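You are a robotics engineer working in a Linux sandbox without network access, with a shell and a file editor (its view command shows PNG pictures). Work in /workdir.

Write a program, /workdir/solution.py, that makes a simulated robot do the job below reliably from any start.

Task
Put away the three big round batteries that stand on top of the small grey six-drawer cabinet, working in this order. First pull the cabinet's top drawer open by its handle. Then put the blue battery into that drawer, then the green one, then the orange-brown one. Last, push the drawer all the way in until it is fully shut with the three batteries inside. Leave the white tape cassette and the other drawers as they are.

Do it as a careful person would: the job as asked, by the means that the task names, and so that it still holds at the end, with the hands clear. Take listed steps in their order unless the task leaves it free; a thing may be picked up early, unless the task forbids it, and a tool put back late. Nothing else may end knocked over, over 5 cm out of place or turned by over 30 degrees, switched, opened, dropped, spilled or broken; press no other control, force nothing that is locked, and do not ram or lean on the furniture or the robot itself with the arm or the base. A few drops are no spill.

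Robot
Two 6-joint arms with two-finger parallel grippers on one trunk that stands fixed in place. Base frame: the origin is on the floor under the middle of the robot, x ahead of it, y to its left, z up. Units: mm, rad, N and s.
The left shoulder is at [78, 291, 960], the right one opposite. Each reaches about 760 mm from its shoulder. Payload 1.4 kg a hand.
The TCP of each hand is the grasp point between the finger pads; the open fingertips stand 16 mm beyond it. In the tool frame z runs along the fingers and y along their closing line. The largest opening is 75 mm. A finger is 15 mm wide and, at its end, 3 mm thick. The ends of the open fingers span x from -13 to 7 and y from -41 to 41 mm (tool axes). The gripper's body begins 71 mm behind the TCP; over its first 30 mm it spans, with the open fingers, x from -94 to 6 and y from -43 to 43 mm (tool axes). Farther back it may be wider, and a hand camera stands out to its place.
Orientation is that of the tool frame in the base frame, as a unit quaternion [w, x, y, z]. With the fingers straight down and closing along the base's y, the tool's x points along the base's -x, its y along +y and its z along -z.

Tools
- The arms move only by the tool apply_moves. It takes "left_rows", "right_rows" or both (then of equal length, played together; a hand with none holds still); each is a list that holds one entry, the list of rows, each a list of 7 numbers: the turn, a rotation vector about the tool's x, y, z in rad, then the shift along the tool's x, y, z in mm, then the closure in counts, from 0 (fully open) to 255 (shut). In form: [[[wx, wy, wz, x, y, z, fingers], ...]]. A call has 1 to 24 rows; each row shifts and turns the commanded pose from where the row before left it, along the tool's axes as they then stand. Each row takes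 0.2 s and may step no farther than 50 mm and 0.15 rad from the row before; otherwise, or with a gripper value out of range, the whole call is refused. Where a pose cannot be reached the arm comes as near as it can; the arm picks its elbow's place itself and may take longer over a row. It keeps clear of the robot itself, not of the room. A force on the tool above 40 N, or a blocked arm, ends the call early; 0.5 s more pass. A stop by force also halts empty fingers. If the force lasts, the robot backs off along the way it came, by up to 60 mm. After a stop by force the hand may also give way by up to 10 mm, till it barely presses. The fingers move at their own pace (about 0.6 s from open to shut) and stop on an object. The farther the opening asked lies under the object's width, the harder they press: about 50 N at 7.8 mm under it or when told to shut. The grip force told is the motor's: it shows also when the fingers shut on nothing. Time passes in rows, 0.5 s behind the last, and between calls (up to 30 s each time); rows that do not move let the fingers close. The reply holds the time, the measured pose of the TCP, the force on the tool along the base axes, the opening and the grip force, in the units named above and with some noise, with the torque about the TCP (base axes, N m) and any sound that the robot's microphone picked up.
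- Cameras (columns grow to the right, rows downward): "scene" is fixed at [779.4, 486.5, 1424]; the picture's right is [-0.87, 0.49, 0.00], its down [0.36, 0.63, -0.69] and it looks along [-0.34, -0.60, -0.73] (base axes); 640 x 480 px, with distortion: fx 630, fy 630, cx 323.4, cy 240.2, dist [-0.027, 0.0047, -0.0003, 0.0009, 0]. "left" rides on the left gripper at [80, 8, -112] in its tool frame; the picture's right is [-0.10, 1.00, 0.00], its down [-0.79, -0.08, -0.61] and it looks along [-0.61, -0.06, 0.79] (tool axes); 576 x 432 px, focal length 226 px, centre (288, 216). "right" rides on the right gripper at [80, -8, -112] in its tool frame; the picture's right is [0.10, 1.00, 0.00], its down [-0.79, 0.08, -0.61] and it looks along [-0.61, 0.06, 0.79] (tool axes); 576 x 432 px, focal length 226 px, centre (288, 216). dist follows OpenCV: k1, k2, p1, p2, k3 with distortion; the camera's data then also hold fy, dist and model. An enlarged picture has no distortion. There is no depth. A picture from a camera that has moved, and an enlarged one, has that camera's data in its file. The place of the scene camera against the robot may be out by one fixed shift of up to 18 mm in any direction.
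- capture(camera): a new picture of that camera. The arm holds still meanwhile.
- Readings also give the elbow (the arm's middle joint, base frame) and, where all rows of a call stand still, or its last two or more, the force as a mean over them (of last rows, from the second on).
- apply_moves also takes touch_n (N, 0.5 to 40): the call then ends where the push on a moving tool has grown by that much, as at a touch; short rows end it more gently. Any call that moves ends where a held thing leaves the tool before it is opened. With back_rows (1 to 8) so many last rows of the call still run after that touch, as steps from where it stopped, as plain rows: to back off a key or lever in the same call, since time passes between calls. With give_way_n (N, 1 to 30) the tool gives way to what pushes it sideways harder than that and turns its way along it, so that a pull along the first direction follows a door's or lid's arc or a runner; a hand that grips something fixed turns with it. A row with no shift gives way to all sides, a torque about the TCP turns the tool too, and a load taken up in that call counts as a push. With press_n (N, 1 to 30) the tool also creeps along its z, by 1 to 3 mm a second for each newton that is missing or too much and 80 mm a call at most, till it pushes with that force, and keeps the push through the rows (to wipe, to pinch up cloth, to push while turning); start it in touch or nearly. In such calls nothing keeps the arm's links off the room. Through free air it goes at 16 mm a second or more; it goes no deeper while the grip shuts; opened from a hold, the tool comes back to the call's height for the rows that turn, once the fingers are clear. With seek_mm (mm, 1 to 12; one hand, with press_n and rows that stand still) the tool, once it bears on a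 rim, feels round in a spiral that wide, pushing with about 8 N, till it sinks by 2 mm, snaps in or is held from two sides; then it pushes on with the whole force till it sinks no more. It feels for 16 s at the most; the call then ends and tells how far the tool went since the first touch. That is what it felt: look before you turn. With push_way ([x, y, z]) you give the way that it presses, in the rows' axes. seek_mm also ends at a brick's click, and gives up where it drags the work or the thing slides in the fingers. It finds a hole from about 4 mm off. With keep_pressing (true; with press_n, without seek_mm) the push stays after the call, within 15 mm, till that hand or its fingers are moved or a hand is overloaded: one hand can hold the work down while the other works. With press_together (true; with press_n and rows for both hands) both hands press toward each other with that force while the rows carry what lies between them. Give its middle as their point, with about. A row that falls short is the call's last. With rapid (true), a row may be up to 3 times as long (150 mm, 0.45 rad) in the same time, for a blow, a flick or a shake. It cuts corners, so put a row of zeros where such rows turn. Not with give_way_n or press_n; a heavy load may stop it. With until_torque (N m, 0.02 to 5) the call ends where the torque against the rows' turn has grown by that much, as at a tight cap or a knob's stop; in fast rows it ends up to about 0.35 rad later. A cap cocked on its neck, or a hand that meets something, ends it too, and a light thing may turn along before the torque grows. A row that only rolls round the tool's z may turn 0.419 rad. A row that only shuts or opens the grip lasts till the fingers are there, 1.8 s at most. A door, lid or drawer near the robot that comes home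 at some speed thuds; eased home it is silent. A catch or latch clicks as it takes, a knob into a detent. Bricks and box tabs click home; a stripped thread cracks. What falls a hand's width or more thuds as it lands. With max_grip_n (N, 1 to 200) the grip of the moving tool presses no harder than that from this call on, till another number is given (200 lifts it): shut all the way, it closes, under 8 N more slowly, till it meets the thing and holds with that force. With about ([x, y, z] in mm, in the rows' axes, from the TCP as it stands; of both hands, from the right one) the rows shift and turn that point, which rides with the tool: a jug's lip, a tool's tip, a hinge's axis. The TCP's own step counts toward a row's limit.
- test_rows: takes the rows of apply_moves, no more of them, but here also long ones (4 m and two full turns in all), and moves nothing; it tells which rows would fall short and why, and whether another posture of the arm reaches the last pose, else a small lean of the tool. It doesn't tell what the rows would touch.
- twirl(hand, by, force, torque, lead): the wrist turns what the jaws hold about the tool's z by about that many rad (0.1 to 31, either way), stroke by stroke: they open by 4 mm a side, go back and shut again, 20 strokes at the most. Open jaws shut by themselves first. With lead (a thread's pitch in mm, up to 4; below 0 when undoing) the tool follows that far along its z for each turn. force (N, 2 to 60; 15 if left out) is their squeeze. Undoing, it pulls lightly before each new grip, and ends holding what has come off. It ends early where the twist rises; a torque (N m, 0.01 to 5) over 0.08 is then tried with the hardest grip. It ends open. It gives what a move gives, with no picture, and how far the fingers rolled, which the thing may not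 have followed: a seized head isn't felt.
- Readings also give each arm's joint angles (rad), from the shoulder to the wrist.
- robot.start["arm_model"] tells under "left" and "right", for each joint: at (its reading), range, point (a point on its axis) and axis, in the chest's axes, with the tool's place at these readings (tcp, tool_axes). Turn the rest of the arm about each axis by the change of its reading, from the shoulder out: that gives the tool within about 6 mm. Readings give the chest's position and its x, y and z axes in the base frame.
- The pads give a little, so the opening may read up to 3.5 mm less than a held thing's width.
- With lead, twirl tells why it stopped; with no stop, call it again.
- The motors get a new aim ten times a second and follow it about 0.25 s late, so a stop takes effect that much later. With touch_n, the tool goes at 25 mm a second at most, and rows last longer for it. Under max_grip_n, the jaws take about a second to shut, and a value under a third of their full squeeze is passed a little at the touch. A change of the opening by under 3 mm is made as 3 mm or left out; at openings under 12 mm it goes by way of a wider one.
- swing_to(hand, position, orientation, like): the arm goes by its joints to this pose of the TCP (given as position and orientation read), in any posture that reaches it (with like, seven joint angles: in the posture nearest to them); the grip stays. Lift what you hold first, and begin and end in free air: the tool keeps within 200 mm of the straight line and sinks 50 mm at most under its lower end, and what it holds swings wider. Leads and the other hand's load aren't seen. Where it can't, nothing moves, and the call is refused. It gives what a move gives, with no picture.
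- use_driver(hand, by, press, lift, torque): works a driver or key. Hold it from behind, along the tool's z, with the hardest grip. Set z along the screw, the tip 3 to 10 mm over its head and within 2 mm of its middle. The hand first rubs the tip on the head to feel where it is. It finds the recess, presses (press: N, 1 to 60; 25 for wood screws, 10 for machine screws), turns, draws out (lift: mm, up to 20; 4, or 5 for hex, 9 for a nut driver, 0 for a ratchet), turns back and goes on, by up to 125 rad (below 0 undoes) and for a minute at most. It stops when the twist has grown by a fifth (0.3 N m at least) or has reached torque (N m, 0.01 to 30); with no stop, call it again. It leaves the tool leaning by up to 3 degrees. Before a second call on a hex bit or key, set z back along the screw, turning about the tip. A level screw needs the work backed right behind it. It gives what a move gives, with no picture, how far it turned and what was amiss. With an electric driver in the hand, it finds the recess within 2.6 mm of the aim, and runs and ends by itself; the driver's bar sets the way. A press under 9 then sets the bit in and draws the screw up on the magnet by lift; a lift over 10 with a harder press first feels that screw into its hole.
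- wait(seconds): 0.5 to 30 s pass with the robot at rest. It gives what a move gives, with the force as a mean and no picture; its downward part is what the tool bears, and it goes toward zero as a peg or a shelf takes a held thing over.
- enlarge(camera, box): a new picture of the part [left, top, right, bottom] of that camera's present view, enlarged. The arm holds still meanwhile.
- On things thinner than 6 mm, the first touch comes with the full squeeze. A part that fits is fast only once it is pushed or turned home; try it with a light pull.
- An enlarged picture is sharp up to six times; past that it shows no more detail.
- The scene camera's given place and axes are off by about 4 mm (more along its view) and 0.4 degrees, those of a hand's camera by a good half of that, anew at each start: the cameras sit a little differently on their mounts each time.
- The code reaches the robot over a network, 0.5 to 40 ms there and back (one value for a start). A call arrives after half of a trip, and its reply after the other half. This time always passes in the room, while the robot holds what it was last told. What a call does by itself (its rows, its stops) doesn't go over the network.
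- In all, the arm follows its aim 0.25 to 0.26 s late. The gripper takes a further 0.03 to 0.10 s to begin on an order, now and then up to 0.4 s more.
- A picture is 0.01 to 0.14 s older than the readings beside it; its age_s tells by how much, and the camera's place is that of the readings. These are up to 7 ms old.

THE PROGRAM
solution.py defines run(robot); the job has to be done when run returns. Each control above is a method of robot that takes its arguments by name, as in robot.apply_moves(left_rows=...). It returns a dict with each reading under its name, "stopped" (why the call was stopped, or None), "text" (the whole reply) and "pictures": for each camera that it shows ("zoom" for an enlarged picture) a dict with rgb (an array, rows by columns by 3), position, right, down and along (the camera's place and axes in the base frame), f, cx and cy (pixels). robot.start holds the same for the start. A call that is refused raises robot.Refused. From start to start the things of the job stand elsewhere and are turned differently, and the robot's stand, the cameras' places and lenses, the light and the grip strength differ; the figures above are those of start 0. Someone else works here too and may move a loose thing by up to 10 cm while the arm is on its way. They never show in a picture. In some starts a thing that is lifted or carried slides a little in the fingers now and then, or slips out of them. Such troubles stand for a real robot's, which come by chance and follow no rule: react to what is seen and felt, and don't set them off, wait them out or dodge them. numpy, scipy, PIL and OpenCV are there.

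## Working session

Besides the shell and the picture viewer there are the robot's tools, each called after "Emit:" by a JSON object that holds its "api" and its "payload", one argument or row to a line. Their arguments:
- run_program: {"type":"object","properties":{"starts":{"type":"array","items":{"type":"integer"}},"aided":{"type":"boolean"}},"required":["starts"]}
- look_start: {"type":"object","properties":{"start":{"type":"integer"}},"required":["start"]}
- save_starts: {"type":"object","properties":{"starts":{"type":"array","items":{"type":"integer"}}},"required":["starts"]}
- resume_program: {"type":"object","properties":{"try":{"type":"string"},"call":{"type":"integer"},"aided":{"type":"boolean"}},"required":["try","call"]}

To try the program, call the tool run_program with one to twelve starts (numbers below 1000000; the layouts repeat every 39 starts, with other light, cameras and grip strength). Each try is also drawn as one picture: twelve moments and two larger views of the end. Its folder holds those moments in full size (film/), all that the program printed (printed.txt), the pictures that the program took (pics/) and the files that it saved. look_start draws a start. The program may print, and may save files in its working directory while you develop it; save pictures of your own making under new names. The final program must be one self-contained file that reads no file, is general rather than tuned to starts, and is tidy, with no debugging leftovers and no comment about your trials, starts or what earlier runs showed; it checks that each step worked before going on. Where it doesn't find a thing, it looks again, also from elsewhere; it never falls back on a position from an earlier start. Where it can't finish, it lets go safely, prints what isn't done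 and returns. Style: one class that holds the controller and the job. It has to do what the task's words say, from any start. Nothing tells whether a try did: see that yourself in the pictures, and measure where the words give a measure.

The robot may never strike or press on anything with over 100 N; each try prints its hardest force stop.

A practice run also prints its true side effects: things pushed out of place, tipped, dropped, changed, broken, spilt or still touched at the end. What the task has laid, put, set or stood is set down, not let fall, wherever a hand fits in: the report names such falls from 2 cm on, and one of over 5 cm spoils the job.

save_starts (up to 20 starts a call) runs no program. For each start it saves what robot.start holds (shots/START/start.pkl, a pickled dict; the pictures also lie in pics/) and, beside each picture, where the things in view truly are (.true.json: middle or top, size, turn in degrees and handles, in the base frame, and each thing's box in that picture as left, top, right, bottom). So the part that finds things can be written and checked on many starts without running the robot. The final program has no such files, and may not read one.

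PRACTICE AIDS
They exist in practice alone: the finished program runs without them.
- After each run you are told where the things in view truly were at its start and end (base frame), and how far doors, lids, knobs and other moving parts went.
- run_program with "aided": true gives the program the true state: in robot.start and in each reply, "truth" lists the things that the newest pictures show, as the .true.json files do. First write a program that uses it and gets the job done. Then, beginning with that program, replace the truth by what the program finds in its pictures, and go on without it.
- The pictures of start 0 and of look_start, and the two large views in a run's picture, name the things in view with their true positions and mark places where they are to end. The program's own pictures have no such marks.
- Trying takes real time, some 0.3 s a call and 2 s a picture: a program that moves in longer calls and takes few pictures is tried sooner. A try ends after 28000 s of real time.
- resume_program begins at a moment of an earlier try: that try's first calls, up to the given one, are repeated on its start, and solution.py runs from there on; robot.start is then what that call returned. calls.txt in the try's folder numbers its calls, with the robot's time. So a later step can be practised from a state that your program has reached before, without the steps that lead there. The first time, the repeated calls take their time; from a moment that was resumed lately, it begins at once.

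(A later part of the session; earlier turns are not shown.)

```bash
cd /workdir; cat src/e_arm.py src/f_ctl.py
```

```text
# ------------------------------------------------------------------ the arm and the gripper

def arm_posture(shoulder, tools):
    """For tool poses in the base frame: the six joint angles, the stretch, and each joint's twist at the TCP."""
    position, axes = tools[..., :3, 3], tools[..., :3, :3]
    wrist = position - axes @ TCP_FROM_WRIST
    out = wrist - shoulder
    heading = np.arctan2(out[..., 1], out[..., 0])
    plane = turn_about(Z, heading)
    local = np.swapaxes(plane, -1, -2) @ axes
    pitch = np.arctan2(local[..., 0, 2], local[..., 2, 2]) % (2 * np.pi)
    ahead = np.hypot(out[..., 0], out[..., 1]) - SHOULDER_OUT - WRIST_LINK * np.sin(pitch)
    up = out[..., 2] - WRIST_LINK * np.cos(pitch)
    stretch = np.hypot(ahead, up)
    bend = np.arccos(np.clip((stretch ** 2 - UPPER_ARM ** 2 - FOREARM ** 2) / (2 * UPPER_ARM * FOREARM), -1, 1))
    lift = np.arctan2(ahead, up) - np.arctan2(FOREARM * np.sin(bend), UPPER_ARM + FOREARM * np.cos(bend))
    elbow = bend + FOREARM_BEND
    angles = np.stack([heading, lift, elbow, pitch - lift - elbow, np.arcsin(np.clip(-local[..., 1, 2], -1, 1)),
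                       np.arctan2(local[..., 1, 0], local[..., 1, 1])], -1)

    def in_plane(angle):
        return np.sin(angle)[..., None] * plane[..., 0] + np.cos(angle)[..., None] * Z

    upper = shoulder + SHOULDER_OUT * plane[..., 0]
    joints = [(shoulder, plane[..., 2]), (upper, plane[..., 1]), (upper + UPPER_ARM * in_plane(lift), plane[..., 1]),
              (wrist - WRIST_LINK * in_plane(pitch), plane[..., 1]), (wrist, in_plane(pitch + np.pi / 2)),
              (wrist, axes[..., 2])]
    twists = [np.concatenate([np.cross(axis, position - point), axis], -1) for point, axis in joints]
    return angles, stretch, np.stack(twists, -1)


def finger_points(opening):
    """Points on the two fingers, in the tool's frame."""
    points = []
    for z, back, thickness in ((16, -11, 3.5), (5, -18, 6.5), (-6, -27, 10), (-17, -36, 14), (-28, -45, 20),
                               (-40, -64, 28.5), (-58, -94, 28.5)):
        for x in np.linspace(7, back, 2 + (-back) // 24):
            points += [(x, opening / 2, z), (x, opening / 2 + thickness, z)]
    return np.array(points), np.array(points) * [1, -1, 1]


def gripper_balls(hand, opening):
    """Balls (x, y, z, radius) that make up the gripper with its camera, in the tool's frame."""
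    housing = CAMERA_HOUSING + (8 if hand == "left" else -8) * Y
    corners = housing + grid((-12, 12), (-12, 12), (-12, 12)) @ turn_about(Y, -0.66).T
    points = np.concatenate([*finger_points(opening), corners])
    balls = [np.c_[points, np.zeros(len(points))], [[*housing, 13]],
             grid((-2, -44, -86), np.arange(-50, 51, 20), [-68], [9]),
             grid(np.arange(0, 71, 17), [housing[1]], [-118], [8]),
             grid([-44], [0], (-100, -130, -166, -200), [33]), [[-112, 0, -166, 44]]]
    return np.concatenate(balls)


def cell_balls(cell):
    """Balls that outline a battery: along its middle, and points round both rims."""
    ring = CELL_RADIUS * np.c_[DIRECTIONS[::4], np.zeros(8)]
    low, high = -BAND_MIDDLE, CELL_LENGTH - BAND_MIDDLE
    points = np.concatenate([ring + low * Z, ring + high * Z, [(low + CELL_RADIUS) * Z, (high - CELL_RADIUS) * Z]])
    return np.c_[carry(cell, points), np.r_[np.zeros(16), CELL_RADIUS, CELL_RADIUS]]


def clearance(tools, balls, boxes, cylinders):
    """For each tool pose, the least gap between the balls and the boxes and cylinders (pose, radius, low, high)."""
    tools = tools.astype(np.float32)
    points = balls[:, :3].astype(np.float32) @ np.swapaxes(tools[..., :3, :3], -1, -2) + tools[..., None, :3, 3]

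    def gap(outside):
        return np.sqrt(sum(np.maximum(d, 0) ** 2 for d in outside)) + np.minimum(np.maximum.reduce(outside), 0)

    least = np.full(points.shape[:-1], 1e3, np.float32)
    for low, high in np.asarray(boxes, np.float32):
        outside = [np.maximum(low[i] - points[..., i], points[..., i] - high[i]) for i in range(3)]
        least = np.minimum(least, gap(outside))
    for frame, radius, low, high in cylinders:
        x, y, z = np.moveaxis((points - frame[:3, 3].astype(np.float32)) @ frame[:3, :3].astype(np.float32), -1, 0)
        least = np.minimum(least, gap([np.hypot(x, y) - radius, np.maximum(low - z, z - high)]))
    return (least - balls[:, 3]).min(-1)


def hide_gripper(view, mount, opening, border=4.0):
    """Take the gripper out of the free part of a hand camera's picture; `mount` is the camera in the tool's frame."""
    covered = np.zeros(view["free"].shape, np.uint8)
    for finger in finger_points(opening):
        for z0, z1 in itertools.pairwise(np.unique(finger[:, 2])):
            part = finger[(finger[:, 2] == z0) | (finger[:, 2] == z1)]
            cv2.fillConvexPoly(covered, cv2.convexHull(project(view, mount, part).astype(np.int32)), 1)
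    body = grid((-94, 8), (-60, 60), (-57, -125))
    cv2.fillConvexPoly(covered, cv2.convexHull(project(view, mount, body).astype(np.int32)), 1)
    view["free"] &= cv2.distanceTransform(1 - covered, cv2.DIST_L2, 3) > border * view["f"] / 140


class BatteryJob:
    """The robot's controller and the job. Poses are true ones in the cabinet's frame unless said otherwise."""

    # Where the parts of the calibration lie in the state: the cabinet (x, y, heading), the scene
    # camera (shift, turn), and for each arm its joints' offsets and the tool's further shift and turn.
    PARTS = {"cabinet": slice(0, 3), "scene": slice(3, 9), "left": slice(9, 21), "right": slice(21, 33)}
    SIGMAS = np.r_[60, 60, 0.12, [11] * 3, [0.006] * 3, ([0.016] * 3 + [0.036] * 3 + [4] * 3 + [0.008] * 3) * 2]
    DRIFT = {"scene": np.repeat([0.7, 0.0005], 3), "hand": np.repeat([0, 1.2, 0.006], [6, 3, 3])}

    CATCH_RANGE, OPEN_ENOUGH, WIDE_OPEN = 22.0, 120.0, 260.0
    LOOKOUT_REACH = 350.0
    RISES = (22, 40, 60, 82, 105)
    REST_ROWS = 3
    STEADY_MARGIN = 2.3
    LEAST_SLACK = 4.0
    FIRM_BITE = 9.5
    WORTH_CLEARING = 12.0
    LIGHT_GRIP = 7.0
    WRIST_NEAREST = 250.0

    def __init__(self, robot):
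        self.robot, self.reading = robot, robot.start
        self.command, self.opening, self.shoulder, self.limits, self.mount, self.first_twists = ({} for _ in range(6))
        chest = np.array(robot.start["chest position"])
        for hand in HANDS:
            model = robot.start["arm_model"][hand]
            self.command[hand] = self.read_pose(hand)
            self.opening[hand] = robot.start[hand + "_width"]
            self.shoulder[hand] = chest + [*model["point"][0][:2], model["point"][1][2]]
            self.first_twists[hand] = arm_posture(self.shoulder[hand], self.command[hand])[2]
            ranges = np.delete(model["range"], 2, axis=0)
            ranges[0], ranges[2, 0], ranges[4] = (-2.0, 2.0), -np.inf, ranges[4] - np.pi / 2
            self.limits[hand] = ranges.T
            self.mount[hand] = inverse(self.command[hand]) @ make_view(robot.start["pictures"][hand])["camera"]
        self.scene = make_view(robot.start["pictures"]["scene"])
        self.lens = {"scene": self.scene, **{hand: make_view(robot.start["pictures"][hand]) for hand in HANDS}}
        self.state, self.covariance = np.zeros(len(self.SIGMAS)), np.diag(self.SIGMAS ** 2)
        self.slide, self.cells, self.cassette = 0.0, {}, None
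        self.sighted = dict.fromkeys(HANDS, np.zeros(3))
        self.hold, self.grey, self.misses, self.moved = None, {}, [], []

    # -------------------------------------------------------------- readings and their correction

    def read_pose(self, hand):
        """The tool's pose as the motors tell it, in the base frame."""
        w, x, y, z = self.reading[hand + "_orientation"]
        return pose(self.reading[hand + "_position"], Rotation.from_quat([x, y, z, w]).as_matrix())

    def width(self, hand):
        return self.reading[hand + "_width"]

    def cabinet(self, state=None):
        x, y, heading = (self.state if state is None else state)[self.PARTS["cabinet"]]
        return pose([x, y, 0], turn_about(Z, heading))

    def reading_error(self, hand, read, state):
        """The shift and the turn from tool poses as read to the true ones; the shift grows from the first pose on."""
        offsets = state[self.PARTS[hand]]
        twist = arm_posture(self.shoulder[hand], read)[2] @ offsets[:6]
        shift = twist[..., :3] - self.first_twists[hand][:3] @ offsets[:6] + offsets[6:9] + self.sighted[hand]
        return shift, twist[..., 3:] + read[..., :3, :3] @ offsets[9:]

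    def true_pose(self, hand, read=None, state=None):
        read = self.read_pose(hand) if read is None else read
        state = self.state if state is None else state
        return inverse(self.cabinet(state)) @ nudged(read, *self.reading_error(hand, read, state))

    def as_read(self, hand, tools):
        """What the motors would tell with the tool at these poses."""
        read = true = self.cabinet() @ tools
        for _ in range(2):
            shift, rotvec = self.reading_error(hand, read, self.state)
            read = nudged(true, -shift, -rotvec)
        return read

    def stretch_limit(self, hand, tools):
        """How near its full stretch the arm stays steady round these poses (mm): how much farther out
        than they it can go, and the margin that is left there as read."""
        read, true = (FULL_STRETCH - arm_posture(self.shoulder[hand], poses)[1]
                      for poses in (self.as_read(hand, tools), self.cabinet() @ tools))
        least = np.maximum(np.abs(read - true) / 2 + 0.8, self.STEADY_MARGIN)
        left = least * (1 - (read - true) / (2 * least + 1.3)) ** 2
        return true - left, least

    def room(self, hand, tools):
        """How far these poses leave the joints from their ends (rad) and the arm from its reach (mm)."""
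        angles = arm_posture(self.shoulder[hand], self.as_read(hand, tools))[0]
        low, high = self.limits[hand]
        return np.minimum(angles - low, high - angles).min(-1), self.stretch_limit(hand, tools)[0]

    def shoulder_at(self, hand):
        return carry(inverse(self.cabinet()), self.shoulder[hand])

    def heading_to(self, hand, points):
        out = points - self.shoulder_at(hand)
        return np.arctan2(out[..., 1], out[..., 0])

    # -------------------------------------------------------------- moving

    def rows_for(self, hand, path):
        """The rows that take the command through poses as read."""
        closure = round(255 * (1 - self.opening[hand] / FULL_OPENING))
        steps = [inverse(a) @ b for a, b in zip([self.command[hand], *path], path)]
        return [[*rotvec_of(step[:3, :3]).tolist(), *step[:3, 3].tolist(), closure] for step in steps]

    def within_reach(self, hand, read, margin):
        """Poses as read, drawn back on the level as far as it takes to leave that margin from full stretch."""
        for _ in range(4):
            excess = np.maximum(arm_posture(self.shoulder[hand], read)[1] - FULL_STRETCH + margin, 0)
            read = nudged(read, -excess[..., None] * unit((read[..., :3, 3] - self.shoulder[hand]) * [1, 1, 0]))
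        return read

    def eased(self, hand, path):
        """A path with its rows halved wherever a stretched arm's elbow would turn so fast that the hand sways."""
        for _ in range(5):
            bend = arm_posture(self.shoulder[hand], np.array(path))[0][:, 2] - FOREARM_BEND
            for i in np.flatnonzero(np.abs(np.diff(np.log(bend + 0.2))) > 0.1)[::-1]:
                path.insert(i + 1, halfway(path[i], path[i + 1]))
        return path

    def leading(self, hand, corners, step):
        """Commands that run ahead of a path by as much as the joints' friction will hold the tool back."""
        path = np.array([self.read_pose(hand), *along_path([self.read_pose(hand), *corners], step)])
        angles, _, twists = arm_posture(self.shoulder[hand], path)
        lead = (twists[1:] @ (FRICTION_LAG * np.tanh(np.diff(angles, axis=0) / 0.004))[..., None])[..., 0]
        return nudged(path[1:], lead[:, :3], lead[:, 3:])

    def play(self, hand, corners, step=48.0, margin=STEADY_MARGIN, **options):
        """Take the command through poses as read and let the arm come to rest. Returns why it ended early, if so."""
        corners = self.within_reach(hand, np.array(corners), margin) if len(corners) else [self.command[hand]]
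        path = along_path([self.command[hand], *corners], step, 0.145)
        path = self.eased(hand, [self.command[hand], *path])[1:] + [path[-1]] * self.REST_ROWS
        for first in range(0, len(path), 24):
            part = path[first:first + 24]
            self.reading = self.robot.apply_moves(**{hand + "_rows": [self.rows_for(hand, part)]}, **options)
            short = [text for key, text in self.reading.items() if "out of reach" in key]
            if self.reading["stopped"] or short:
                trouble = self.reading["stopped"] or short[0]
                self.command[hand] = self.read_pose(hand)
                if not self.reading["stopped"]:
                    self.hold_here(hand)
                return trouble
            self.command[hand] = part[-1]
        return None

    def hold_here(self, hand):
        """Set the command to the pose as read; where a row has fallen short, it isn't known."""
        with contextlib.suppress(self.robot.Refused):
            self.reading = self.robot.swing_to(
                hand=hand, position=list(self.reading[hand + "_position"]),
                orientation=list(self.reading[hand + "_orientation"]), like=list(self.reading[hand + "_joint angles"]))

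    def move(self, hand, corners, step=38.0):
        trouble = self.play(hand, self.leading(hand, self.as_read(hand, np.array(corners)), step))
        if trouble:
            raise InterruptedError(f"the {hand} arm was stopped: {trouble}")

    def shift(self, hand, by, step=20.0, margin=STEADY_MARGIN):
        """Shift the command, so that what it already makes up for stays made up for."""
        return self.play(hand, [nudged(self.command[hand], self.cabinet()[:3, :3] @ by)], step, margin)

    def swing(self, hand, joint, aside, rise, margin):
        """Move the TCP along its closing line and up by the first joint and one more, leaving the elbow at rest."""
        path, count = [self.command[hand]], int(np.hypot(aside, rise) // 4) + 1
        for _ in range(count):
            twists = arm_posture(self.shoulder[hand], path[-1])[2][:, [0, joint]]
            angles = np.linalg.solve([path[-1][:3, 1] @ twists[:3], twists[2]], [aside / count, rise / count])
            path.append(nudged(path[-1], *np.split(twists @ angles, 2)))
        self.play(hand, path[1:], margin=margin)

    def take_up_play(self, hand, margin):
        """Raise the shoulder's command till the arm just follows; else the hand would dip as the elbow bends."""
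        height = self.read_pose(hand)[2, 3]
        for _ in range(12):
            self.swing(hand, SHOULDER, 0, 3.9, margin)
            if self.read_pose(hand)[2, 3] > height + 1.5:
                break

    def settle(self, hand, target, tolerance=1.5, tries=4):
        """Make up for the joints' friction until the tool is at the target."""
        goal = self.as_read(hand, target)
        for _ in range(tries):
            miss = difference(goal, self.read_pose(hand))
            command = nudged(self.command[hand], miss[:3], 0.5 * miss[3:])
            if np.linalg.norm(miss[:3]) < tolerance or np.linalg.norm(command[:3, 3] - goal[:3, 3]) > 22:
                break
            self.play(hand, [command])
        return np.linalg.norm(difference(goal, self.read_pose(hand))[:3])

    def grip(self, hand, opening, force=200.0):
        """Open or shut the fingers and wait for them."""
        self.opening[hand] = opening
        self.play(hand, [], max_grip_n=force)
        return self.width(hand)

    def first_short_row(self, hand, corners):
        """The index of the first of these poses that the robot says it cannot get to, else their number."""
        reply = self.robot.test_rows(**{hand + "_rows": [self.rows_for(hand, self.as_read(hand, np.array(corners)))]})
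        short = [text for key, text in reply.items() if "fall short" in key and "row" in str(text)]
        return int(re.search(r"\d+", short[0]).group()) - 1 if short else len(corners)

    def can_pass(self, hand, corners):
        return self.first_short_row(hand, corners) == len(corners)

    # -------------------------------------------------------------- seeing

    def camera_of(self, view, state=None):
        state = self.state if state is None else state
        if view["name"] == "scene":
            offsets = state[self.PARTS["scene"]]
            return inverse(self.cabinet(state)) @ nudged(view["camera"], offsets[:3], offsets[3:])
        mount = self.mount[view["name"]]
        return self.true_pose(view["name"], view["camera"] @ inverse(mount), state) @ mount

    def picture(self, name, around=None, size=None):
        """A new picture, enlarged to about `size` mm around a point of the cabinet's frame if one is given."""
        box = None
        if around is not None:
            lens = self.lens[name]
            camera = self.camera_of(lens) if name == "scene" else self.true_pose(name) @ self.mount[name]
            frame = np.array(lens["free"].shape[::-1])
            part = size * lens["f"] / np.linalg.norm(around - camera[:3, 3]) / frame[0]
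            half = np.clip(part, 0.2, 1) * frame / 2
            middle = np.clip(project(lens, camera, around), half, frame - half)
            if part < 0.9 and np.isfinite(middle).all():
                box = [int(v) for v in (*(middle - half), *(middle + half))]
        reply = self.robot.enlarge(camera=name, box=box) if box else self.robot.capture(camera=name)
        view = make_view(reply["pictures"]["zoom" if box else name], name)
        if name != "scene":
            hide_gripper(view, self.mount[name], self.width(name))
        return view

    def calibrate(self, view, start=None):
        """Correct the state by where the cabinet's edges lie in a picture. Returns their support, 0 if too weak."""
        name, part = view["name"], self.PARTS[view["name"]]
        self.sighted[name], covariance = np.zeros(3), self.covariance.copy()
        covariance[part, part] += np.diag(self.DRIFT["scene" if name == "scene" else "hand"] ** 2)
        expected = self.camera_of(view)
        slopes = np.zeros((6, len(self.state)))
        for i in np.r_[self.PARTS["cabinet"], part]:
            probe = 0.01 * self.SIGMAS[i]
            slopes[:, i] = difference(self.camera_of(view, self.state + probe * np.eye(len(self.state))[i]),
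                                      expected) / probe
        spread = slopes @ covariance @ slopes.T
        if start is None:
            camera, support, share, information = track_camera(view, expected, self.slide, spread)
        else:
            pieces = edge_pieces(start[:3, 3], self.slide)
            camera, support, share, information = refine_camera(view, start, pieces, expected, np.linalg.inv(spread))
        if support < 15 or share < 0.5:
            return 0.0
        gain = covariance @ slopes.T @ np.linalg.inv(spread)
        for _ in range(2):
            self.state = self.state + gain @ difference(camera, self.camera_of(view))
        self.covariance = covariance + gain @ (np.linalg.inv(information) - spread) @ gain.T
        return support

    def look(self, name, around=None, size=None):
        view = self.picture(name, around, size)
        view["support"] = self.calibrate(view)
        return view

    def look_round(self):
        """Pictures of the cabinet's top and the drawer by all cameras."""
        middle = np.array([(DEPTH - self.slide) / 2, 0, TOP])
        return [self.look(name, middle, 650 + self.slide) for name in ("scene", *HANDS)]

    def hide_others(self, view, camera, name, blobs, within=np.inf):
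        """The picture with the other batteries not free round the blobs of this one, since they may hide a part."""
        covered = np.zeros(view["free"].shape, np.uint8)
        ring = (CELL_RADIUS + 3) * np.c_[DIRECTIONS, np.zeros(len(DIRECTIONS))]
        rims = np.concatenate([ring + z * Z for z in np.linspace(-BAND_MIDDLE, CELL_LENGTH - BAND_MIDDLE + 3, 8)])
        for other, cell in self.cells.items():
            pixels = project(view, camera, carry(cell, rims))
            pixels = pixels[np.isfinite(pixels).all(1)]
            if other != name and len(pixels) > 2 and np.linalg.norm((cell - camera)[:3, 3]) < within:
                cv2.fillConvexPoly(covered, cv2.convexHull(pixels.astype(np.int32)), 1)
        for blob in blobs:
            cv2.fillConvexPoly(covered, blob.astype(np.int32), 0)
        return dict(view, free=view["free"] & (covered == 0))

    def best_cell(self, name, views):
        """The battery at rest that best explains all the pictures, or None."""
        seen = []
        for view in views:
            camera = self.camera_of(view)
            blobs = colour_blobs(view, COLOURS[name], grey_of(view, camera))
            seen.append((self.hide_others(view, camera, name, blobs), camera, blobs))
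        best, most = None, 0.6
        for view, camera, blobs in seen:
            for cell in cell_guesses(view, camera, blobs, self.slide):
                score = sum(max((overlap(v, c, blob, cell, self.slide) for blob in b), default=0) for v, c, b in seen)
                score *= (1.0 if is_standing(cell) else 0.93) * (0.95 if self.is_news(name, cell, 20) else 1.0)
                if score > most:
                    best, most = cell, score
        return best

    def is_news(self, name, cell, distance):
        """Whether a battery wasn't known to be within that distance of there."""
        return name not in self.cells or np.linalg.norm((cell - self.cells[name])[:3, 3]) > distance

    def note_things(self, views):
        """Note where the batteries and the cassette are. Returns the names of the batteries seen."""
        for _ in range(2):
            found = {name: cell for name in COLOURS if (cell := self.best_cell(name, views)) is not None}
            changed = any(self.is_news(name, cell, 5) for name, cell in found.items())
            self.cells.update(found)
            if not changed:
                break
        labels = []
        for view in views:
            camera = self.camera_of(view)
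            for blob in colour_blobs(view, CASSETTE_LABEL, grey_of(view, camera)):
                spot, area = blob_spot(view, camera, blob, TOP + CASSETTE_HEIGHT)
                if 500 < area < 5000 and over(TOP, spot, 0, 0):
                    labels.append((cv2.contourArea(blob.astype(np.float32)), spot))
        if labels:
            self.cassette = max(labels, key=lambda label: label[0])[1]
        return set(found)

    def measure_slide(self, views):
        """How far the pictures show the drawer drawn out, by the dark gap behind its front; None if there is none."""
        cameras = [self.camera_of(view) for view in views]
        slides = np.arange(PANEL + 8, 330)
        steps = [np.mean([step_across(v, c, PANEL - slide) for v, c in zip(views, cameras)]) for slide in slides]
        return float(slides[np.argmax(steps)]) if max(steps) > 0.4 else None
```

```bash
cd /workdir; cat src/g_plan.py
```

```text
    # -------------------------------------------------------------- planning

    def cylinders(self, without=None, margin=0.0):
        """The loose things, as `clearance` takes them."""
        things = [(cell, CELL_RADIUS + margin, -BAND_MIDDLE - (0 if is_standing(cell) else 1),
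                   CELL_LENGTH - BAND_MIDDLE + (1 if is_standing(cell) else 14))
                  for name, cell in self.cells.items() if name != without]
        if self.cassette is not None:
            things.append((pose(self.cassette, np.eye(3)), CASSETTE_RADIUS + margin, -CASSETTE_HEIGHT, 0))
        return things

    def boxes(self):
        """The cabinet, the drawer and its handle."""
        handle = [(-self.slide - HANDLE_OUT - BAR / 2, -62, HANDLE_Z - 9), (-self.slide, 62, HANDLE_Z + 9)]
        return np.concatenate([cabinet_boxes(self.slide), [handle]])

    def route(self, hand, start, goal, balls, name):
        """Corners of a way up, across and down for a held battery: the lowest one that is clear and within reach."""
        level = max(start[2, 3], goal[2, 3])
        across = unit(np.cross(Z, goal[:3, 3] - start[:3, 3]))
        for rise, aside in itertools.product(self.RISES, (0, 50, -50, 100, -100)):
            a, b = (nudged(end, (level + rise - end[2, 3]) * Z) for end in (start, goal))
            corners = [a, nudged(halfway(a, b), aside * across), b]
            if aside and abs(corners[1][1, 3]) > INNER_Y:
                continue
            path = along_path([a, *corners], 12)
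            joints, stretch = self.room(hand, path)
            if (joints.min() > 0.03 and stretch.min() > 1
                    and clearance(path, balls, self.boxes(), self.cylinders(name)).min() > self.RISES[0] - 6):
                return [*corners, goal]
        return None

    def grasp_choices(self, hand, cell):
        """Tool poses that would take a battery, with how far the fingers' ends pass its widest part."""
        if is_standing(cell):
            headings = self.heading_to(hand, cell[:3, 3]) + np.radians([-4, 4, *np.arange(-70, 71, 10)])
            kinds = [(tilt, 16, 15) for tilt in (10, 18, 25, 32, 38, 44, 49, 54, 59)]
            kinds += [(tilt, 10, 12) for tilt in (54, 59, 63)]
            headings, tilts, bites, depths = np.array([(heading, *kind) for heading in headings for kind in kinds]).T
            spots = cell[:3, 3] + (CELL_LENGTH - BAND_MIDDLE - depths[:, None]) * Z
        else:
            along = np.arctan2(cell[1, 2], cell[0, 2])
            headings, tilts, bites = grid(along + np.arange(4) * np.pi / 2, range(-30, 51, 10), (9, 6)).T
            spots = cell[:3, 3]
        axes = aim(headings, np.radians(tilts))
        tools = pose(spots - (FINGER_END - bites[:, None]) * axes[..., 2], axes)
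        keep = self.room(hand, tools)[1] > self.LEAST_SLACK
        return tools[keep], bites[keep]

    def stretched_choices(self, hand, cell):
        """The same for the arm at the end of its reach: the farther the battery, the flatter and higher the fingers."""
        headings = self.heading_to(hand, cell[:3, 3]) + np.radians(np.arange(-15, 16, 3))
        kinds = (49, 25), (54, 24), (57, 22), (60, 19), (63, 15), (66, 11), (69, 7), (71, 4), (73, 0), (75, 2), (77, 2)
        headings, tilts, depths = np.array([(heading, *kind) for heading in headings for kind in kinds]).T
        axes = aim(headings, np.radians(tilts))
        ends = cell[:3, 3] + (TOP + CELL_LENGTH - depths[:, None] - cell[2, 3]) * Z
        tools, bites = pose(ends - FINGER_END * axes[..., 2], axes), 0
        for _ in range(3):
            spare = self.stretch_limit(hand, tools)[0]
            tools, bites = nudged(tools, spare[:, None] * unit(axes[..., 2] * [1, 1, 0])), bites + spare
        keep = (bites > -12) & (bites < 18) & is_standing(cell)
        return tools[keep], bites[keep]

    def hover_over(self, hand, grasps):
        """Poses behind and above grasps, with all of the gripper higher than the batteries."""
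        balls = gripper_balls(hand, FULL_OPENING)
        lowest = (grasps[..., 2:3, :3] @ balls[:, :3].T - balls[:, 3]).min(-1) + grasps[..., 2:3, 3]
        rise = np.maximum(TOP + CELL_LENGTH + 18 - lowest, 50)
        return nudged(grasps, rise * Z - 25 * grasps[..., :3, 2] * [1, 1, 0])

    def grasp_plans(self, hand, name):
        """The feasible ways for a hand to take a battery, as (merit, tool pose, tilt, bite, opening)."""
        cell, plans = self.cells[name], []
        tools, bites = map(np.concatenate, zip(self.grasp_choices(hand, cell), self.stretched_choices(hand, cell)))
        if not len(tools):
            return plans
        tilts = np.round(np.degrees(np.arccos(-tools[:, 2, 2])))
        widths = np.array([width_across(tool, cell) for tool in tools])
        joints, stretch = self.room(hand, tools)
        hovers = self.hover_over(hand, tools)
        joints = np.minimum(joints, self.room(hand, hovers)[0])
        way = tools + np.array([0, 0.25, 0.5, 0.75])[:, None, None, None] * (hovers - tools)
        sight = np.c_[np.linspace(self.mount[hand][:3, 3], np.zeros(3), 8)[:6], np.zeros(6)]
        worth = 0.6 * np.clip(clearance(tools, sight, [], self.cylinders(name)), -15, 18)
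        for missed in self.misses:
            if missed.hand == hand and np.linalg.norm((missed.tool - cell)[:3, 3]) < 50:
                worth -= 8 * (0.4 + (((tools - missed.tool)[:, :3, :3] ** 2).sum((1, 2)) < 0.06))
        for opening in (FULL_OPENING, 58.0):
            balls = gripper_balls(hand, opening)
            beside = clearance(way, balls, [], self.cylinders(name)).min(0)
            gaps = np.minimum(beside, clearance(tools, balls, self.boxes(), []) + 3)
            leeway = np.where(stretch < self.LEAST_SLACK, np.minimum(beside - 10, 10 + gaps / 3), gaps)
            merits = (worth + 1.5 * np.minimum(leeway, 16)
                      + 25 * np.minimum(joints, 0.25) - 0.12 * np.abs(tilts - 20)
                      + np.interp(stretch, [1, self.LEAST_SLACK, 20], [0, 6, 12])
                      + np.interp(bites, [-30, 7, 10, 15], [-130, 26, 32, 38])
                      + np.interp(tools[:, 2, 3] - cell[2, 3], [12, 24], [0, -11]) + 0.15 * opening - 0.3 * widths)
            plans += [(merits[i], tools[i], tilts[i], bites[i], opening)
                      for i in np.flatnonzero((gaps > 4) & (joints > 0.06) & (opening > widths + 12))]
        return sorted(plans, key=lambda plan: -plan[0])

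    def resting(self, cell):
        """The battery's axes, turned the least that lets it stand or lie flat."""
        axis = cell[:3, 2]
        wanted = np.sign(axis[2]) * Z if is_standing(cell) else unit(axis * [1, 1, 0])
        return turn(unit(np.cross(axis, wanted)) * np.arccos(np.clip(axis @ wanted, -1, 1))) @ cell[:3, :3]

    def place_plans(self, hand, name, tool, cell, opening, level):
        """Where a battery, held as `cell` in `tool`, can be set down on the drawer's floor or
        the cabinet's top, as (merit, tool pose, battery pose), best first."""
        standing = is_standing(cell)
        height = level + rest_height(standing)
        if level == FLOOR:
            spots = grid(np.arange(-28, PANEL - self.slide + 25, -14), np.arange(-70, 71, 14), [height])
        else:
            spots = grid(np.arange(40, 260, 20), np.arange(-100, 101, 20), [height])
        if not len(spots):
            return []
        held = inverse(tool) @ cell
        axes = self.resting(cell)
        closing = (axes @ held[:3, :3].T)[:, 1]
        turns = (self.heading_to(hand, spots)[:, None] + np.radians(np.arange(-50, 51, 10))
                 - np.arctan2(-closing[0], closing[1]))
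        cells = pose(spots[:, None], turn_about(Z, turns) @ axes).reshape(-1, 4, 4)
        tools = cells @ inverse(held)
        joints, stretch = self.room(hand, tools)
        wrists = carry(self.cabinet(), tools[:, :3, 3] - tools[:, :3, :3] @ TCP_FROM_WRIST)
        keep = (joints > 0.1) & (stretch > 6) & (wrists[:, 0] > self.WRIST_NEAREST)
        if not keep.any():
            return []
        cells, tools, joints, stretch = cells[keep], tools[keep], joints[keep], stretch[keep]
        things, balls = self.cylinders(name), gripper_balls(hand, opening)
        gaps = clearance(tools, balls, [], things)
        for rise in (0, 25, 50) if level == FLOOR else (0,):
            gaps = np.minimum(gaps, clearance(nudged(tools, rise * Z), balls, self.boxes(), []) + 12 * (level == TOP))
        outline = cell_balls(np.eye(4))
        beside = clearance(cells, outline, [], things)
        gaps = np.minimum(gaps, beside)
        merits = 1.5 * np.minimum(gaps, 18) + 0.2 * np.minimum(stretch, 25) + 25 * np.minimum(joints, 0.3)
        spots = cells[:, :3, 3]
        if level == FLOOR:
            walls = clearance(nudged(cells, 40 * Z), outline, self.boxes(), [])
            gaps = np.minimum(gaps, walls)
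            merits += 0.5 * np.minimum(walls, 24) + 0.03 * np.abs(spots[:, 1]) + 0.015 * spots[:, 0]
        else:
            nearest = np.min([np.linalg.norm((spots - self.shoulder_at(h))[:, :2], axis=1) for h in HANDS], axis=0)
            lanes = [(nudged(other, by * unit((self.shoulder_at(h) - other[:3, 3]) * [1, 1, 0])), *shape)
                     for other, *shape in things if not in_drawer(other) and other[2, 3] > TOP + CASSETTE_HEIGHT
                     for h in HANDS for by in (60, 120)]
            merits += 0.3 * np.minimum(beside, 70) + 0.3 * np.minimum(clearance(cells, outline, [], lanes), 50)
            merits -= 0.15 * nearest
        return [(merits[i], tools[i], cells[i]) for i in np.argsort(-merits)[:40] if gaps[i] > 7]

    def plan_pick(self, name, hands=HANDS):
        """The best way to take a battery, or None."""
        cell, plans = self.cells[name], []
        for hand in hands:
            tried = set()
            for merit, tool, tilt, bite, opening in self.grasp_plans(hand, name):
                kind = tilt, width_across(tool, cell)
                if kind in tried or len(tried) == 5:
                    continue
                tried.add(kind)
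                places = bite >= self.FIRM_BITE and self.place_plans(
                    hand, name, tool, cell, self.release_opening(tool, cell), FLOOR)
                plans.append(SimpleNamespace(name=name, hand=hand, tool=tool, bite=bite, opening=opening,
                                             merit=merit + (places[0][0] if places else 20)))
        return max(plans, key=lambda plan: plan.merit, default=None)

    def ease_of_taking(self, name, without=None):
        """The merit of the best grasp of a battery, if need be with another one out of the way."""
        cells = self.cells
        self.cells = {other: cell for other, cell in cells.items() if other != without}
        merit = max((plan[0] for hand in HANDS for plan in self.grasp_plans(hand, name)), default=-200)
        self.cells = cells
        return merit

    def next_pick(self, name):
        """A plan to take this battery, or first an easier one that is too much in its way; None if there is none."""
        wanted = self.ease_of_taking(name) + max(self.WORTH_CLEARING - 7 * len(self.misses), 4)
        in_the_way = [other for other, cell in self.cells.items() if other not in (name, *self.moved)
                      and not in_drawer(cell) and self.ease_of_taking(name, other) > wanted]
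        plans = filter(None, map(self.plan_pick, [name, *in_the_way]))
        return max(plans, key=lambda plan: plan.merit, default=None)

    def release_opening(self, tool, cell):
        return min(width_across(tool, cell) + 21, FULL_OPENING)

    def handle_pose(self, slide, roll, lean):
        """The grip on the handle: one finger behind the bar, leaning away from the cabinet while that is near."""
        tilt = np.radians(np.interp(slide, [0, 20, 130], [35, 35, 10]))
        axes = aim(0, tilt) @ turn_about(Z, roll) @ turn_about(Y, lean)
        return pose([-slide - HANDLE_OUT, 0, HANDLE_Z] - 2 * axes[:, 2], axes)

    def handle_approach(self, grip):
        """From well above the handle to just before the fingers are round it."""
        if grip[0, 3] > -120:
            before = nudged(grip, -45 * unit(grip[:3, 2] - 0.3 * Z))
            offsets = (-10, 130), (-5, 20)
        else:
            before = nudged(grip, -50 * unit(grip[:3, 2] * [0.4, 1, 1]))
            offsets = (80, 130), (2, 12)
        return [*(nudged(before, [x, 0, TOP + z - before[2, 3]]) for x, z in offsets), before]

    def plan_handle(self, slides):
        """The hand and the grip that can take the drawer farthest through these slides and get away from it,
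        as (hand, roll, lean, how many of the slides), or None."""
        ranked = []
        for hand, roll, lean in itertools.product(HANDS, np.radians([-90, 90]), np.radians([0, -12, 12, -24, 24])):
            grips = [self.handle_pose(slide, roll, lean) for slide in slides]
            ways = np.array([[*self.handle_approach(grip), grip] for grip in grips])
            joints, stretch = (room.min(1) for room in self.room(hand, ways))
            fine = np.cumprod((joints > 0.12) & (stretch > 8)).sum()
            if fine > 1:
                merit = min(joints[:fine].min(), 0.3) + min(stretch[:fine].min(), 30) / 100 - 0.3 * abs(lean)
                ranked.append((merit, hand, roll, lean, ways[:fine]))
        best, most = None, 1
        for _, hand, roll, lean, ways in sorted(ranked, key=lambda plan: -plan[0]):
            count = len(ways)
            if count > most:
                count = self.first_short_row(hand, [*ways[0, :3], *ways[:, 3]]) - 3
            while count > most and not self.can_pass(hand, along_path(ways[count - 1], 25)):
                count -= 1
            if count > most:
                best, most = (hand, roll, lean, count), count
        return best
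```

```bash
cd /workdir; cat src/h_job.py
```

```text
    # -------------------------------------------------------------- the job

    def lookout(self, hand, heading, target):
        """A high pose, with the elbow not behind the shoulder, from which a hand's camera
        looks at a point; all in the base frame."""
        spot = self.shoulder[hand] + turn_about(Z, heading) @ [self.LOOKOUT_REACH, 0, -40]
        out = target - spot
        tilt = np.arctan2(np.hypot(*out[:2]) + 120, 50 - out[2]) - np.radians(16)
        twist = (np.arctan2(out[1], out[0]) - heading + np.pi) % (2 * np.pi) - np.pi
        return pose(spot, aim(heading + np.clip(twist, -0.9, 0.9), np.clip(tilt, 0.1, 0.6)))

    def travel(self, hand, goal):
        """Move high over everything, and nearer the cabinet where the robot is in its own way."""
        here = self.true_pose(hand)
        ways = [[goal], *([nudged(halfway(here, goal), by * X), goal] for by in (60, 130)),
                *([nudged(here, by * X), nudged(goal, by * X), goal] for by in (60, 130))]
        self.move(hand, next((way for way in ways if self.can_pass(hand, way)), [goal]))

    def park(self, hand, x=120.0, aside=290.0):
        """Raise an empty hand and take it back to where it overlooks the cabinet from its own side."""
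        for forward in (0, 60, 140):
            height = self.true_pose(hand)[2, 3] - TOP
            if height < 115:
                self.shift(hand, [forward, 0, 145 - height], 30)
        self.opening[hand] = FULL_OPENING
        across = (aside if hand == "left" else -aside) - self.shoulder_at(hand)[1]
        heading = self.state[2] + np.arcsin(np.clip(across / self.LOOKOUT_REACH, -0.75, 0.75))
        goal = self.true_pose(hand, self.lookout(hand, heading, carry(self.cabinet(), [x, 0, TOP])))
        if not is_near(goal, self.true_pose(hand), 25, 0.08):
            self.travel(hand, goal)

    def find_cabinet(self):
        """Find the cabinet, and with it the errors of the cameras and the hands. Returns whether it was found."""
        near = batteries_spot([make_view(self.robot.start["pictures"][name], name) for name in ("scene", *HANDS)])
        for swing, bearing in ((0, 0), (0.25, 0.6), (-0.25, -0.6), (0, 0)):
            target = turn_about(Z, bearing) @ [680, 0, TOP] if near is None else near
            for hand in HANDS:
                self.opening[hand] = FULL_OPENING
                out = target - self.shoulder[hand]
                self.play(hand, [self.lookout(hand, np.arctan2(out[1], out[0]) + swing, target)], 45)
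            self.state, self.covariance = np.zeros(len(self.SIGMAS)), np.diag(self.SIGMAS ** 2)
            views = [self.picture(name, None if near is None else near, 800) for name in ("scene", *HANDS)]
            near = batteries_spot(views)
            if near is not None and self.agree_on_cabinet(views, near):
                return True
        return False

    def agree_on_cabinet(self, views, near):
        """Take the guess of the cabinet's place that the pictures bear out best; two must show it clearly."""
        best = (0, None, None)
        for view in views:
            for camera in cabinet_guesses(view, near, 0.007 if view["name"] == "scene" else 0.05)[:2]:
                axes = view["camera"][:3, :3] @ camera[:3, :3].T
                heading = np.arctan2(axes[1, 0], axes[0, 0])
                self.state, self.covariance = np.zeros(len(self.SIGMAS)), np.diag(self.SIGMAS ** 2)
                self.state[:3] = *(view["camera"][:3, 3] - turn_about(Z, heading) @ camera[:3, 3])[:2], heading
                supports = [self.calibrate(view, camera)]
                if supports[0]:
                    supports += [self.calibrate(other) for other in views if other is not view]
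                if sum(support > 60 for support in supports) >= 2 and sum(supports) > best[0]:
                    best = sum(supports), self.state, self.covariance
            if best[0] > 270:
                break
        if best[0]:
            _, self.state, self.covariance = best
        return bool(best[0])

    def take_handle(self, hand, roll, lean):
        """Shut the fingers on the handle's bar. Returns whether they have it."""
        grip = self.handle_pose(self.slide, roll, lean)
        above, clear, before = self.handle_approach(grip)
        self.opening[hand] = 40.0 if self.slide < 60 else 32.0
        self.travel(hand, above)
        self.look(hand)
        self.move(hand, [clear, before], 30)
        self.look(hand)
        self.settle(hand, before, 3.0, 2)
        self.shift(hand, grip[:3, 3] - self.true_pose(hand)[:3, 3], 12)
        if self.settle(hand, grip, 3.0, 3) < 11 and abs(self.grip(hand, 0) - BAR) < 4:
            return True
        self.leave_handle(hand)
        return False

    def slide_in_hand(self, hand):
        tool = self.true_pose(hand)
        return -HANDLE_OUT - carry(tool, 2 * Z)[0]

    def leave_handle(self, hand):
        """Stop pulling or pushing, let go, and draw the fingers out upward."""
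        lead = difference(self.command[hand], self.read_pose(hand))
        self.play(hand, [nudged(self.command[hand], -0.7 * lead[:3], -0.7 * lead[3:])])
        self.grip(hand, 36.0 if self.slide_in_hand(hand) < 60 else 30.0)
        above, clear, before = self.handle_approach(self.true_pose(hand))
        for corner, step in ((before, 14), (nudged(clear, 5 * Z), 20), (above, 30)):
            self.shift(hand, corner[:3, 3] - self.true_pose(hand)[:3, 3], step)

    def survey(self, x=120.0, aside=290.0):
        """Look at the cabinet with both hands out of the way. Returns the pictures."""
        for hand in HANDS:
            self.park(hand, x, aside)
        return self.look_round()

    def unlatch(self, hand):
        """Pull harder step by step, steering the force along the runners. Returns whether the catch has let go."""
        step = np.array([-28.0, 0, -7])
        for _ in range(14):
            if self.slide_in_hand(hand) > self.CATCH_RANGE or self.shift(hand, step, 3):
                break
            force = self.reading[hand + "_ft_force"] @ self.cabinet()[:3, :3]
            step = np.r_[-9, np.clip(0.45 * force[1:], -7, 7)]
        return self.slide_in_hand(hand) > self.CATCH_RANGE

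    def open_drawer(self):
        """Pull the drawer out as far as an arm can. Returns whether it is seen to be open wide enough."""
        self.note_things(self.survey())
        slides = np.r_[self.slide, np.arange(self.WIDE_OPEN + 10, max(self.slide, 85), -10)[::-1]]
        plan = self.plan_handle(slides)
        if plan is None or plan[3] < 3:
            return self.slide > self.OPEN_ENOUGH
        hand, roll, lean, count = plan
        wanted, felt = slides[count - 2], None
        if self.take_handle(hand, roll, lean):
            if self.unlatch(hand):
                slides = np.linspace(min(self.slide_in_hand(hand) + 35, wanted), wanted, 20)
                self.play(hand, self.as_read(hand, np.array([self.handle_pose(s, roll, lean) for s in slides])), 13)
            self.slide = max(self.slide_in_hand(hand), 0)
            felt = self.slide if abs(self.width(hand) - BAR) < 4 and self.slide > self.CATCH_RANGE else None
            self.leave_handle(hand)
        seen = self.measure_slide(self.survey(-self.slide / 3))
        self.slide = felt if felt is not None and abs((seen or 0) - felt) > 10 else seen or 0.0
        return self.slide > max(wanted - 45, self.OPEN_ENOUGH)

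    def is_stowed(self, name):
        """Look for a battery, again from other places if it isn't seen, and tell whether it is in the drawer.
        One that left the hand over the drawer may have rolled out of sight under the cabinet's top."""
        for x, aside in ((120, 290), (-self.slide / 2, 290), (120, 200), (0, 200)):
            if name in self.note_things(self.survey(x, aside)):
                return in_drawer(self.cells[name])
        if name in self.cells and -self.slide < self.cells[name][0, 3] < 0 and abs(self.cells[name][1, 3]) < INNER_Y:
            return True
        raise InterruptedError(f"the {name} battery is nowhere to be seen")

    def close_look(self, hand, name, doubt=5.0):
        """Correct the hand's place by how its camera sees a battery. Returns whether that is about where it was."""
        cell = self.cells[name]
        view = self.picture(hand, cell[:3, 3], 110 + 6 * doubt)
        camera, blobs = self.camera_of(view), colour_blobs(view, COLOURS[name], self.grey[hand])[:3]
        view = self.hide_others(view, camera, name, blobs, np.linalg.norm((cell - camera)[:3, 3]) - CELL_RADIUS)
        freedoms = np.diag([doubt] * 3 + [0, 0, 0.3])[[0, 1, 2] if is_standing(cell) else [0, 1, 2, 5]]
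        for blob in blobs:
            fit = fit_cell(view, camera, blob, cell, freedoms, self.slide)
            error = cell[:3, 3] - fit[:3, 3]
            if overlap(view, camera, blob, fit, self.slide) > 0.8 and np.linalg.norm(error) < 3.2 * doubt:
                self.sighted[hand] = self.sighted[hand] + self.cabinet()[:3, :3] @ error
                self.cells[name] = nudged(fit, error)
                return True
        return False

    def hover(self, plan):
        """Bring the hand over a battery and look again. Returns the plan as it then stands, None if it is void."""
        hand, name = plan.hand, plan.name
        for _ in range(3):
            hover = self.hover_over(hand, plan.tool)
            self.opening[hand] = plan.opening
            self.travel(hand, nudged(hover, max(min(self.true_pose(hand)[2, 3], TOP + 160) - hover[2, 3], 0) * Z))
            self.move(hand, [hover])
            views = [self.look(hand), self.look("scene", np.array([DEPTH / 2, 0, TOP]), 600)]
            self.grey[hand], expected = grey_of(views[0], self.camera_of(views[0])), self.cells[name]
            if name not in self.note_things(views) or self.is_news(name, expected, 25):
                return None
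            seen = self.close_look(hand, name)
            plan = self.plan_pick(name, [hand])
            if plan is None:
                return None
            if seen and is_near(self.hover_over(hand, plan.tool), self.true_pose(hand), 35, 0.25):
                return plan
        return None

    def shut_on(self, hand, name, firm):
        """Shut the fingers on a battery, lightly if only their ends reach it, and note the hold if they have it."""
        tool = self.true_pose(hand)
        wanted, held = width_across(tool, self.cells[name]), inverse(tool) @ self.cells[name]
        held[1, 3] = 0
        if not firm:
            self.grip(hand, wanted + 12)
        width = self.grip(hand, 0) if firm else self.grip(hand, wanted - 6, self.LIGHT_GRIP)
        if abs(width - wanted) < 4.5 and self.reading[hand + "_finger_force"] > self.LIGHT_GRIP / 3:
            self.hold = SimpleNamespace(hand=hand, name=name, cell=held, firm=firm)
        else:
            self.grip(hand, min(wanted + 25, FULL_OPENING))

    def lower_by_sight(self, plan, margin, outward):
        """With the arm kept stretched, bring the wrist down to its height by the shoulder and then
        the fingers down round a battery by the wrist. Returns whether they got there."""
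        hand, grasp, sighted = plan.hand, plan.tool, self.sighted[plan.hand]
        wrist = -TCP_FROM_WRIST - WRIST_LINK * Z
        before, blind, braced = np.inf, 0, False
        for attempt in range(18):
            self.reading = self.robot.wait(seconds=0.5)
            self.sighted[hand] = sighted
            blind = 0 if self.close_look(hand, plan.name, 10) else blind + 1
            if blind > 1:
                break
            if blind:
                continue
            miss = self.true_pose(hand) - grasp
            aside, height = -miss[:3, 3] @ grasp[:3, 1], miss[2, 3] if braced else carry(miss, wrist)[2] + 3
            drop = min(0.8 * height + 3 * np.sign(height) * (abs(height - before) < 0.7), 14)
            if not braced and height > 2.5:
                self.shift(hand, aside * grasp[:3, 1] - drop * Z + 15 * outward, 4, margin)
            elif not braced:
                self.take_up_play(hand, margin)
                braced = True
            elif not -5 < height < 1.5:
                self.swing(hand, WRIST, aside, -drop, margin)
            elif abs(aside) > 1.5 + 0.15 * attempt:
                self.swing(hand, WRIST, aside, 0, margin)
            else:
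                return True
            before = height
        return False

    def draw_nearer(self, outward):
        """Slide a lightly held battery over the top toward the shoulder, as far as the way is free, and let go."""
        hand, name = self.hold.hand, self.hold.name
        balls = np.concatenate([gripper_balls(hand, FULL_OPENING), cell_balls(self.hold.cell)])
        steps = np.arange(8, 49, 4)[:, None] * (0.15 * Z - outward)
        free = clearance(nudged(self.true_pose(hand), steps), balls, [], self.cylinders(name)) > 6
        if not self.shift(hand, steps[max(np.cumprod(free).sum() - 1, 0)], 3):
            self.swing(hand, WRIST, 0, -max(self.height_held(), 0), self.STEADY_MARGIN)
        self.cells[name], self.hold = self.true_pose(hand) @ self.hold.cell, None
        self.grip(hand, 2 * CELL_RADIUS + 25)

    def pick_stretched(self, plan):
        """Take a battery at the end of the arm's reach, where the readings are poor, or else draw it nearer."""
        hand, grasp, sighted = plan.hand, plan.tool, self.sighted[plan.hand]
        outward, margin = unit((grasp[:3, 3] - self.shoulder_at(hand)) * [1, 1, 0]), self.stretch_limit(hand, grasp)[1]
        above = nudged(grasp, 32 * Z - 10 * outward, -0.04 * grasp[:3, 1])
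        self.move(hand, [self.hover_over(hand, grasp), above], 15)
        self.shift(hand, 60 * outward, margin=margin)
        if self.lower_by_sight(plan, margin, outward):
            bite = plan.bite + difference(self.true_pose(hand), grasp)[:3] @ outward
            self.shut_on(hand, plan.name, bite > self.FIRM_BITE + 1.5)
        if self.hold and not self.hold.firm:
            self.draw_nearer(outward)
        self.take_up_play(hand, margin)
        self.shift(hand, 30 * Z - 10 * outward, 6)
        self.sighted[hand] = sighted

    def pick(self, first):
        """Try to take a battery; a miss is noted, so that the next plan differs."""
        plan = self.hover(first)
        if plan is not None:
            hand, grasp = plan.hand, plan.tool
            self.opening[hand] = plan.opening
            if self.room(hand, grasp)[1] < self.LEAST_SLACK:
                self.pick_stretched(plan)
            else:
                self.move(hand, [self.hover_over(hand, grasp), nudged(grasp, 6 * Z)], 15)
                if self.close_look(hand, plan.name):
                    self.settle(hand, grasp)
                    self.shut_on(hand, plan.name, True)
        if not self.hold:
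            self.misses.append(plan or first)

    def still_held(self):
        """Whether the battery is still in the fingers; notes how it sits in them now."""
        hold, hand = self.hold, self.hold.hand
        if self.width(hand) < 2 * CELL_RADIUS - 8.5:
            self.cells[hold.name], self.hold = self.true_pose(hand) @ hold.cell, None
            return False
        view = self.picture(hand, carry(self.true_pose(hand), hold.cell[:3, 3]), 150)
        freedoms = np.diag([6, 1.5, 6, 0, 0.15, 0])[[0, 1, 2, 4]]
        for blob in colour_blobs(view, COLOURS[hold.name], self.grey[hand])[:1]:
            fit = fit_cell(view, self.mount[hand], blob, hold.cell, freedoms, None)
            if overlap(view, self.mount[hand], blob, fit, None) > 0.8:
                hold.cell = fit
        return True

    def height_held(self):
        """How far the held battery is above the cabinet's top."""
        return carry(self.true_pose(self.hold.hand), cell_balls(self.hold.cell)[:, :3])[:, 2].min() - TOP

    def plan_carry(self, levels):
        """Corners of a way to set the held battery down and its pose there, or None."""
        hand, name, held = self.hold.hand, self.hold.name, self.hold.cell
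        tool = self.true_pose(hand)
        balls = np.concatenate([gripper_balls(hand, self.width(hand)), cell_balls(held)])
        start = nudged(tool, -self.height_held() * Z)
        for level in levels:
            plans = self.place_plans(hand, name, tool, tool @ held, self.release_opening(tool, tool @ held), level)
            for _, goal, cell in plans[:8]:
                way = self.route(hand, start, goal, balls, name)
                if way and self.can_pass(hand, [*way, way[-2]]):
                    return way, cell
        return None

    def set_down(self, cell):
        """Lower the held battery onto the place of `cell` till it bears, and let go."""
        hand, goal = self.hold.hand, cell @ inverse(self.hold.cell)
        near = nudged(goal, 10 * Z)
        self.move(hand, [near], 15)
        self.settle(hand, near, 3.0, 2)
        drop = self.true_pose(hand)[2, 3] - goal[2, 3] - 1
        for by in (drop, 4, 4, 4, 4, 4):
            before = self.true_pose(hand)[2, 3]
            self.shift(hand, -by * Z, 4)
            after = self.true_pose(hand)[2, 3]
            if by != drop and before - after < by / 2 and after < goal[2, 3] + 5:
                break
        self.grip(hand, self.release_opening(self.true_pose(hand), cell))
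        self.moved.append(self.hold.name)
        self.cells[self.hold.name], self.hold = cell, None

    def put(self, levels):
        """Carry the held battery to the first of these levels that it can be set down on with this grip."""
        hold, planned_for, cell = self.hold, None, self.cells[self.hold.name]
        for _ in range(3):
            if self.height_held() < self.RISES[0] - 8:
                self.shift(hold.hand, (self.RISES[0] + 8 - self.height_held()) * Z, 7)
        for _ in range(4):
            if not self.still_held():
                return
            if planned_for is not None and is_near(hold.cell, planned_for, 5, 0.08):
                break
            plan = self.plan_carry(levels)
            if plan is None:
                break
            (way, cell), planned_for = plan, hold.cell
            self.move(hold.hand, way[:-1], 20)
            self.look(hold.hand)
        self.set_down(cell)

    def stow(self, name):
        """Bring a battery a step nearer to its place. Returns whether it is found to be in the drawer."""
        if not self.hold:
            if self.is_stowed(name):
                return True
            plan = self.next_pick(name)
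            if plan is None:
                raise InterruptedError(f"the {name} battery cannot be reached")
            self.pick(plan)
        if self.hold:
            self.put((FLOOR, TOP) if self.hold.name == name else (TOP,))
        return False

    def shut_drawer(self):
        """Push the drawer home. Returns whether it was felt to stop there and is seen to be shut."""
        for hand in HANDS:
            self.park(hand)
        plan, home = self.plan_handle(np.linspace(self.slide, -10, 12)), False
        if plan is not None and self.take_handle(*plan[:3]):
            hand, roll, lean, _ = plan
            slides = np.r_[np.arange(self.slide, 30, -11), np.arange(min(self.slide, 30), -12, -4)]
            self.play(hand, self.as_read(hand, np.array([self.handle_pose(s, roll, lean) for s in slides])))
            for _ in range(6):
                before = self.slide_in_hand(hand)
                stopped = self.shift(hand, 8 * X, 4)
                self.slide = max(self.slide_in_hand(hand), 0)
                home = self.slide < 3 and (bool(stopped) or before - self.slide_in_hand(hand) < 2.5)
                if home or stopped:
                    break
            self.leave_handle(hand)
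        seen = self.measure_slide(self.survey())
        self.slide = seen or min(self.slide, PANEL)
        return home and seen is None

    def withdraw(self):
        """Lower what is held till it bears, let go, and take the hands clear."""
        if self.hold:
            hand = self.hold.hand
            for _ in range(20):
                if self.shift(hand, -10 * Z, 5) or difference(self.read_pose(hand), self.command[hand])[2] > 12:
                    break
            self.grip(hand, self.width(hand) + 15)
        for hand in HANDS:
            with contextlib.suppress(InterruptedError, self.robot.Refused):
                self.park(hand)

    def persist(self, attempt, tries):
        """Repeat an attempt till it tells that its step is done. Returns whether it is."""
        self.misses, self.moved = [], []
        for _ in range(tries):
            try:
                if attempt():
                    return True
            except (InterruptedError, self.robot.Refused) as trouble:
                print(f"An attempt was broken off: {trouble}.")
        return False

    def run(self):
        if not self.find_cabinet():
            print("The cabinet was not found. Nothing is done.")
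            return
        steps = [("open the top drawer", self.open_drawer, 5),
                 *((f"put the {name} battery in", functools.partial(self.stow, name), 12) for name in COLOURS),
                 ("shut the drawer", self.shut_drawer, 4)]
        for index, (step, attempt, tries) in enumerate(steps):
            if not self.persist(attempt, tries):
                self.withdraw()
                print(f"Not done: {'; '.join(step[0] for step in steps[index:])}.")
                return
            print(f"Done: {step}.")


def run(robot):
    BatteryJob(robot).run()
```

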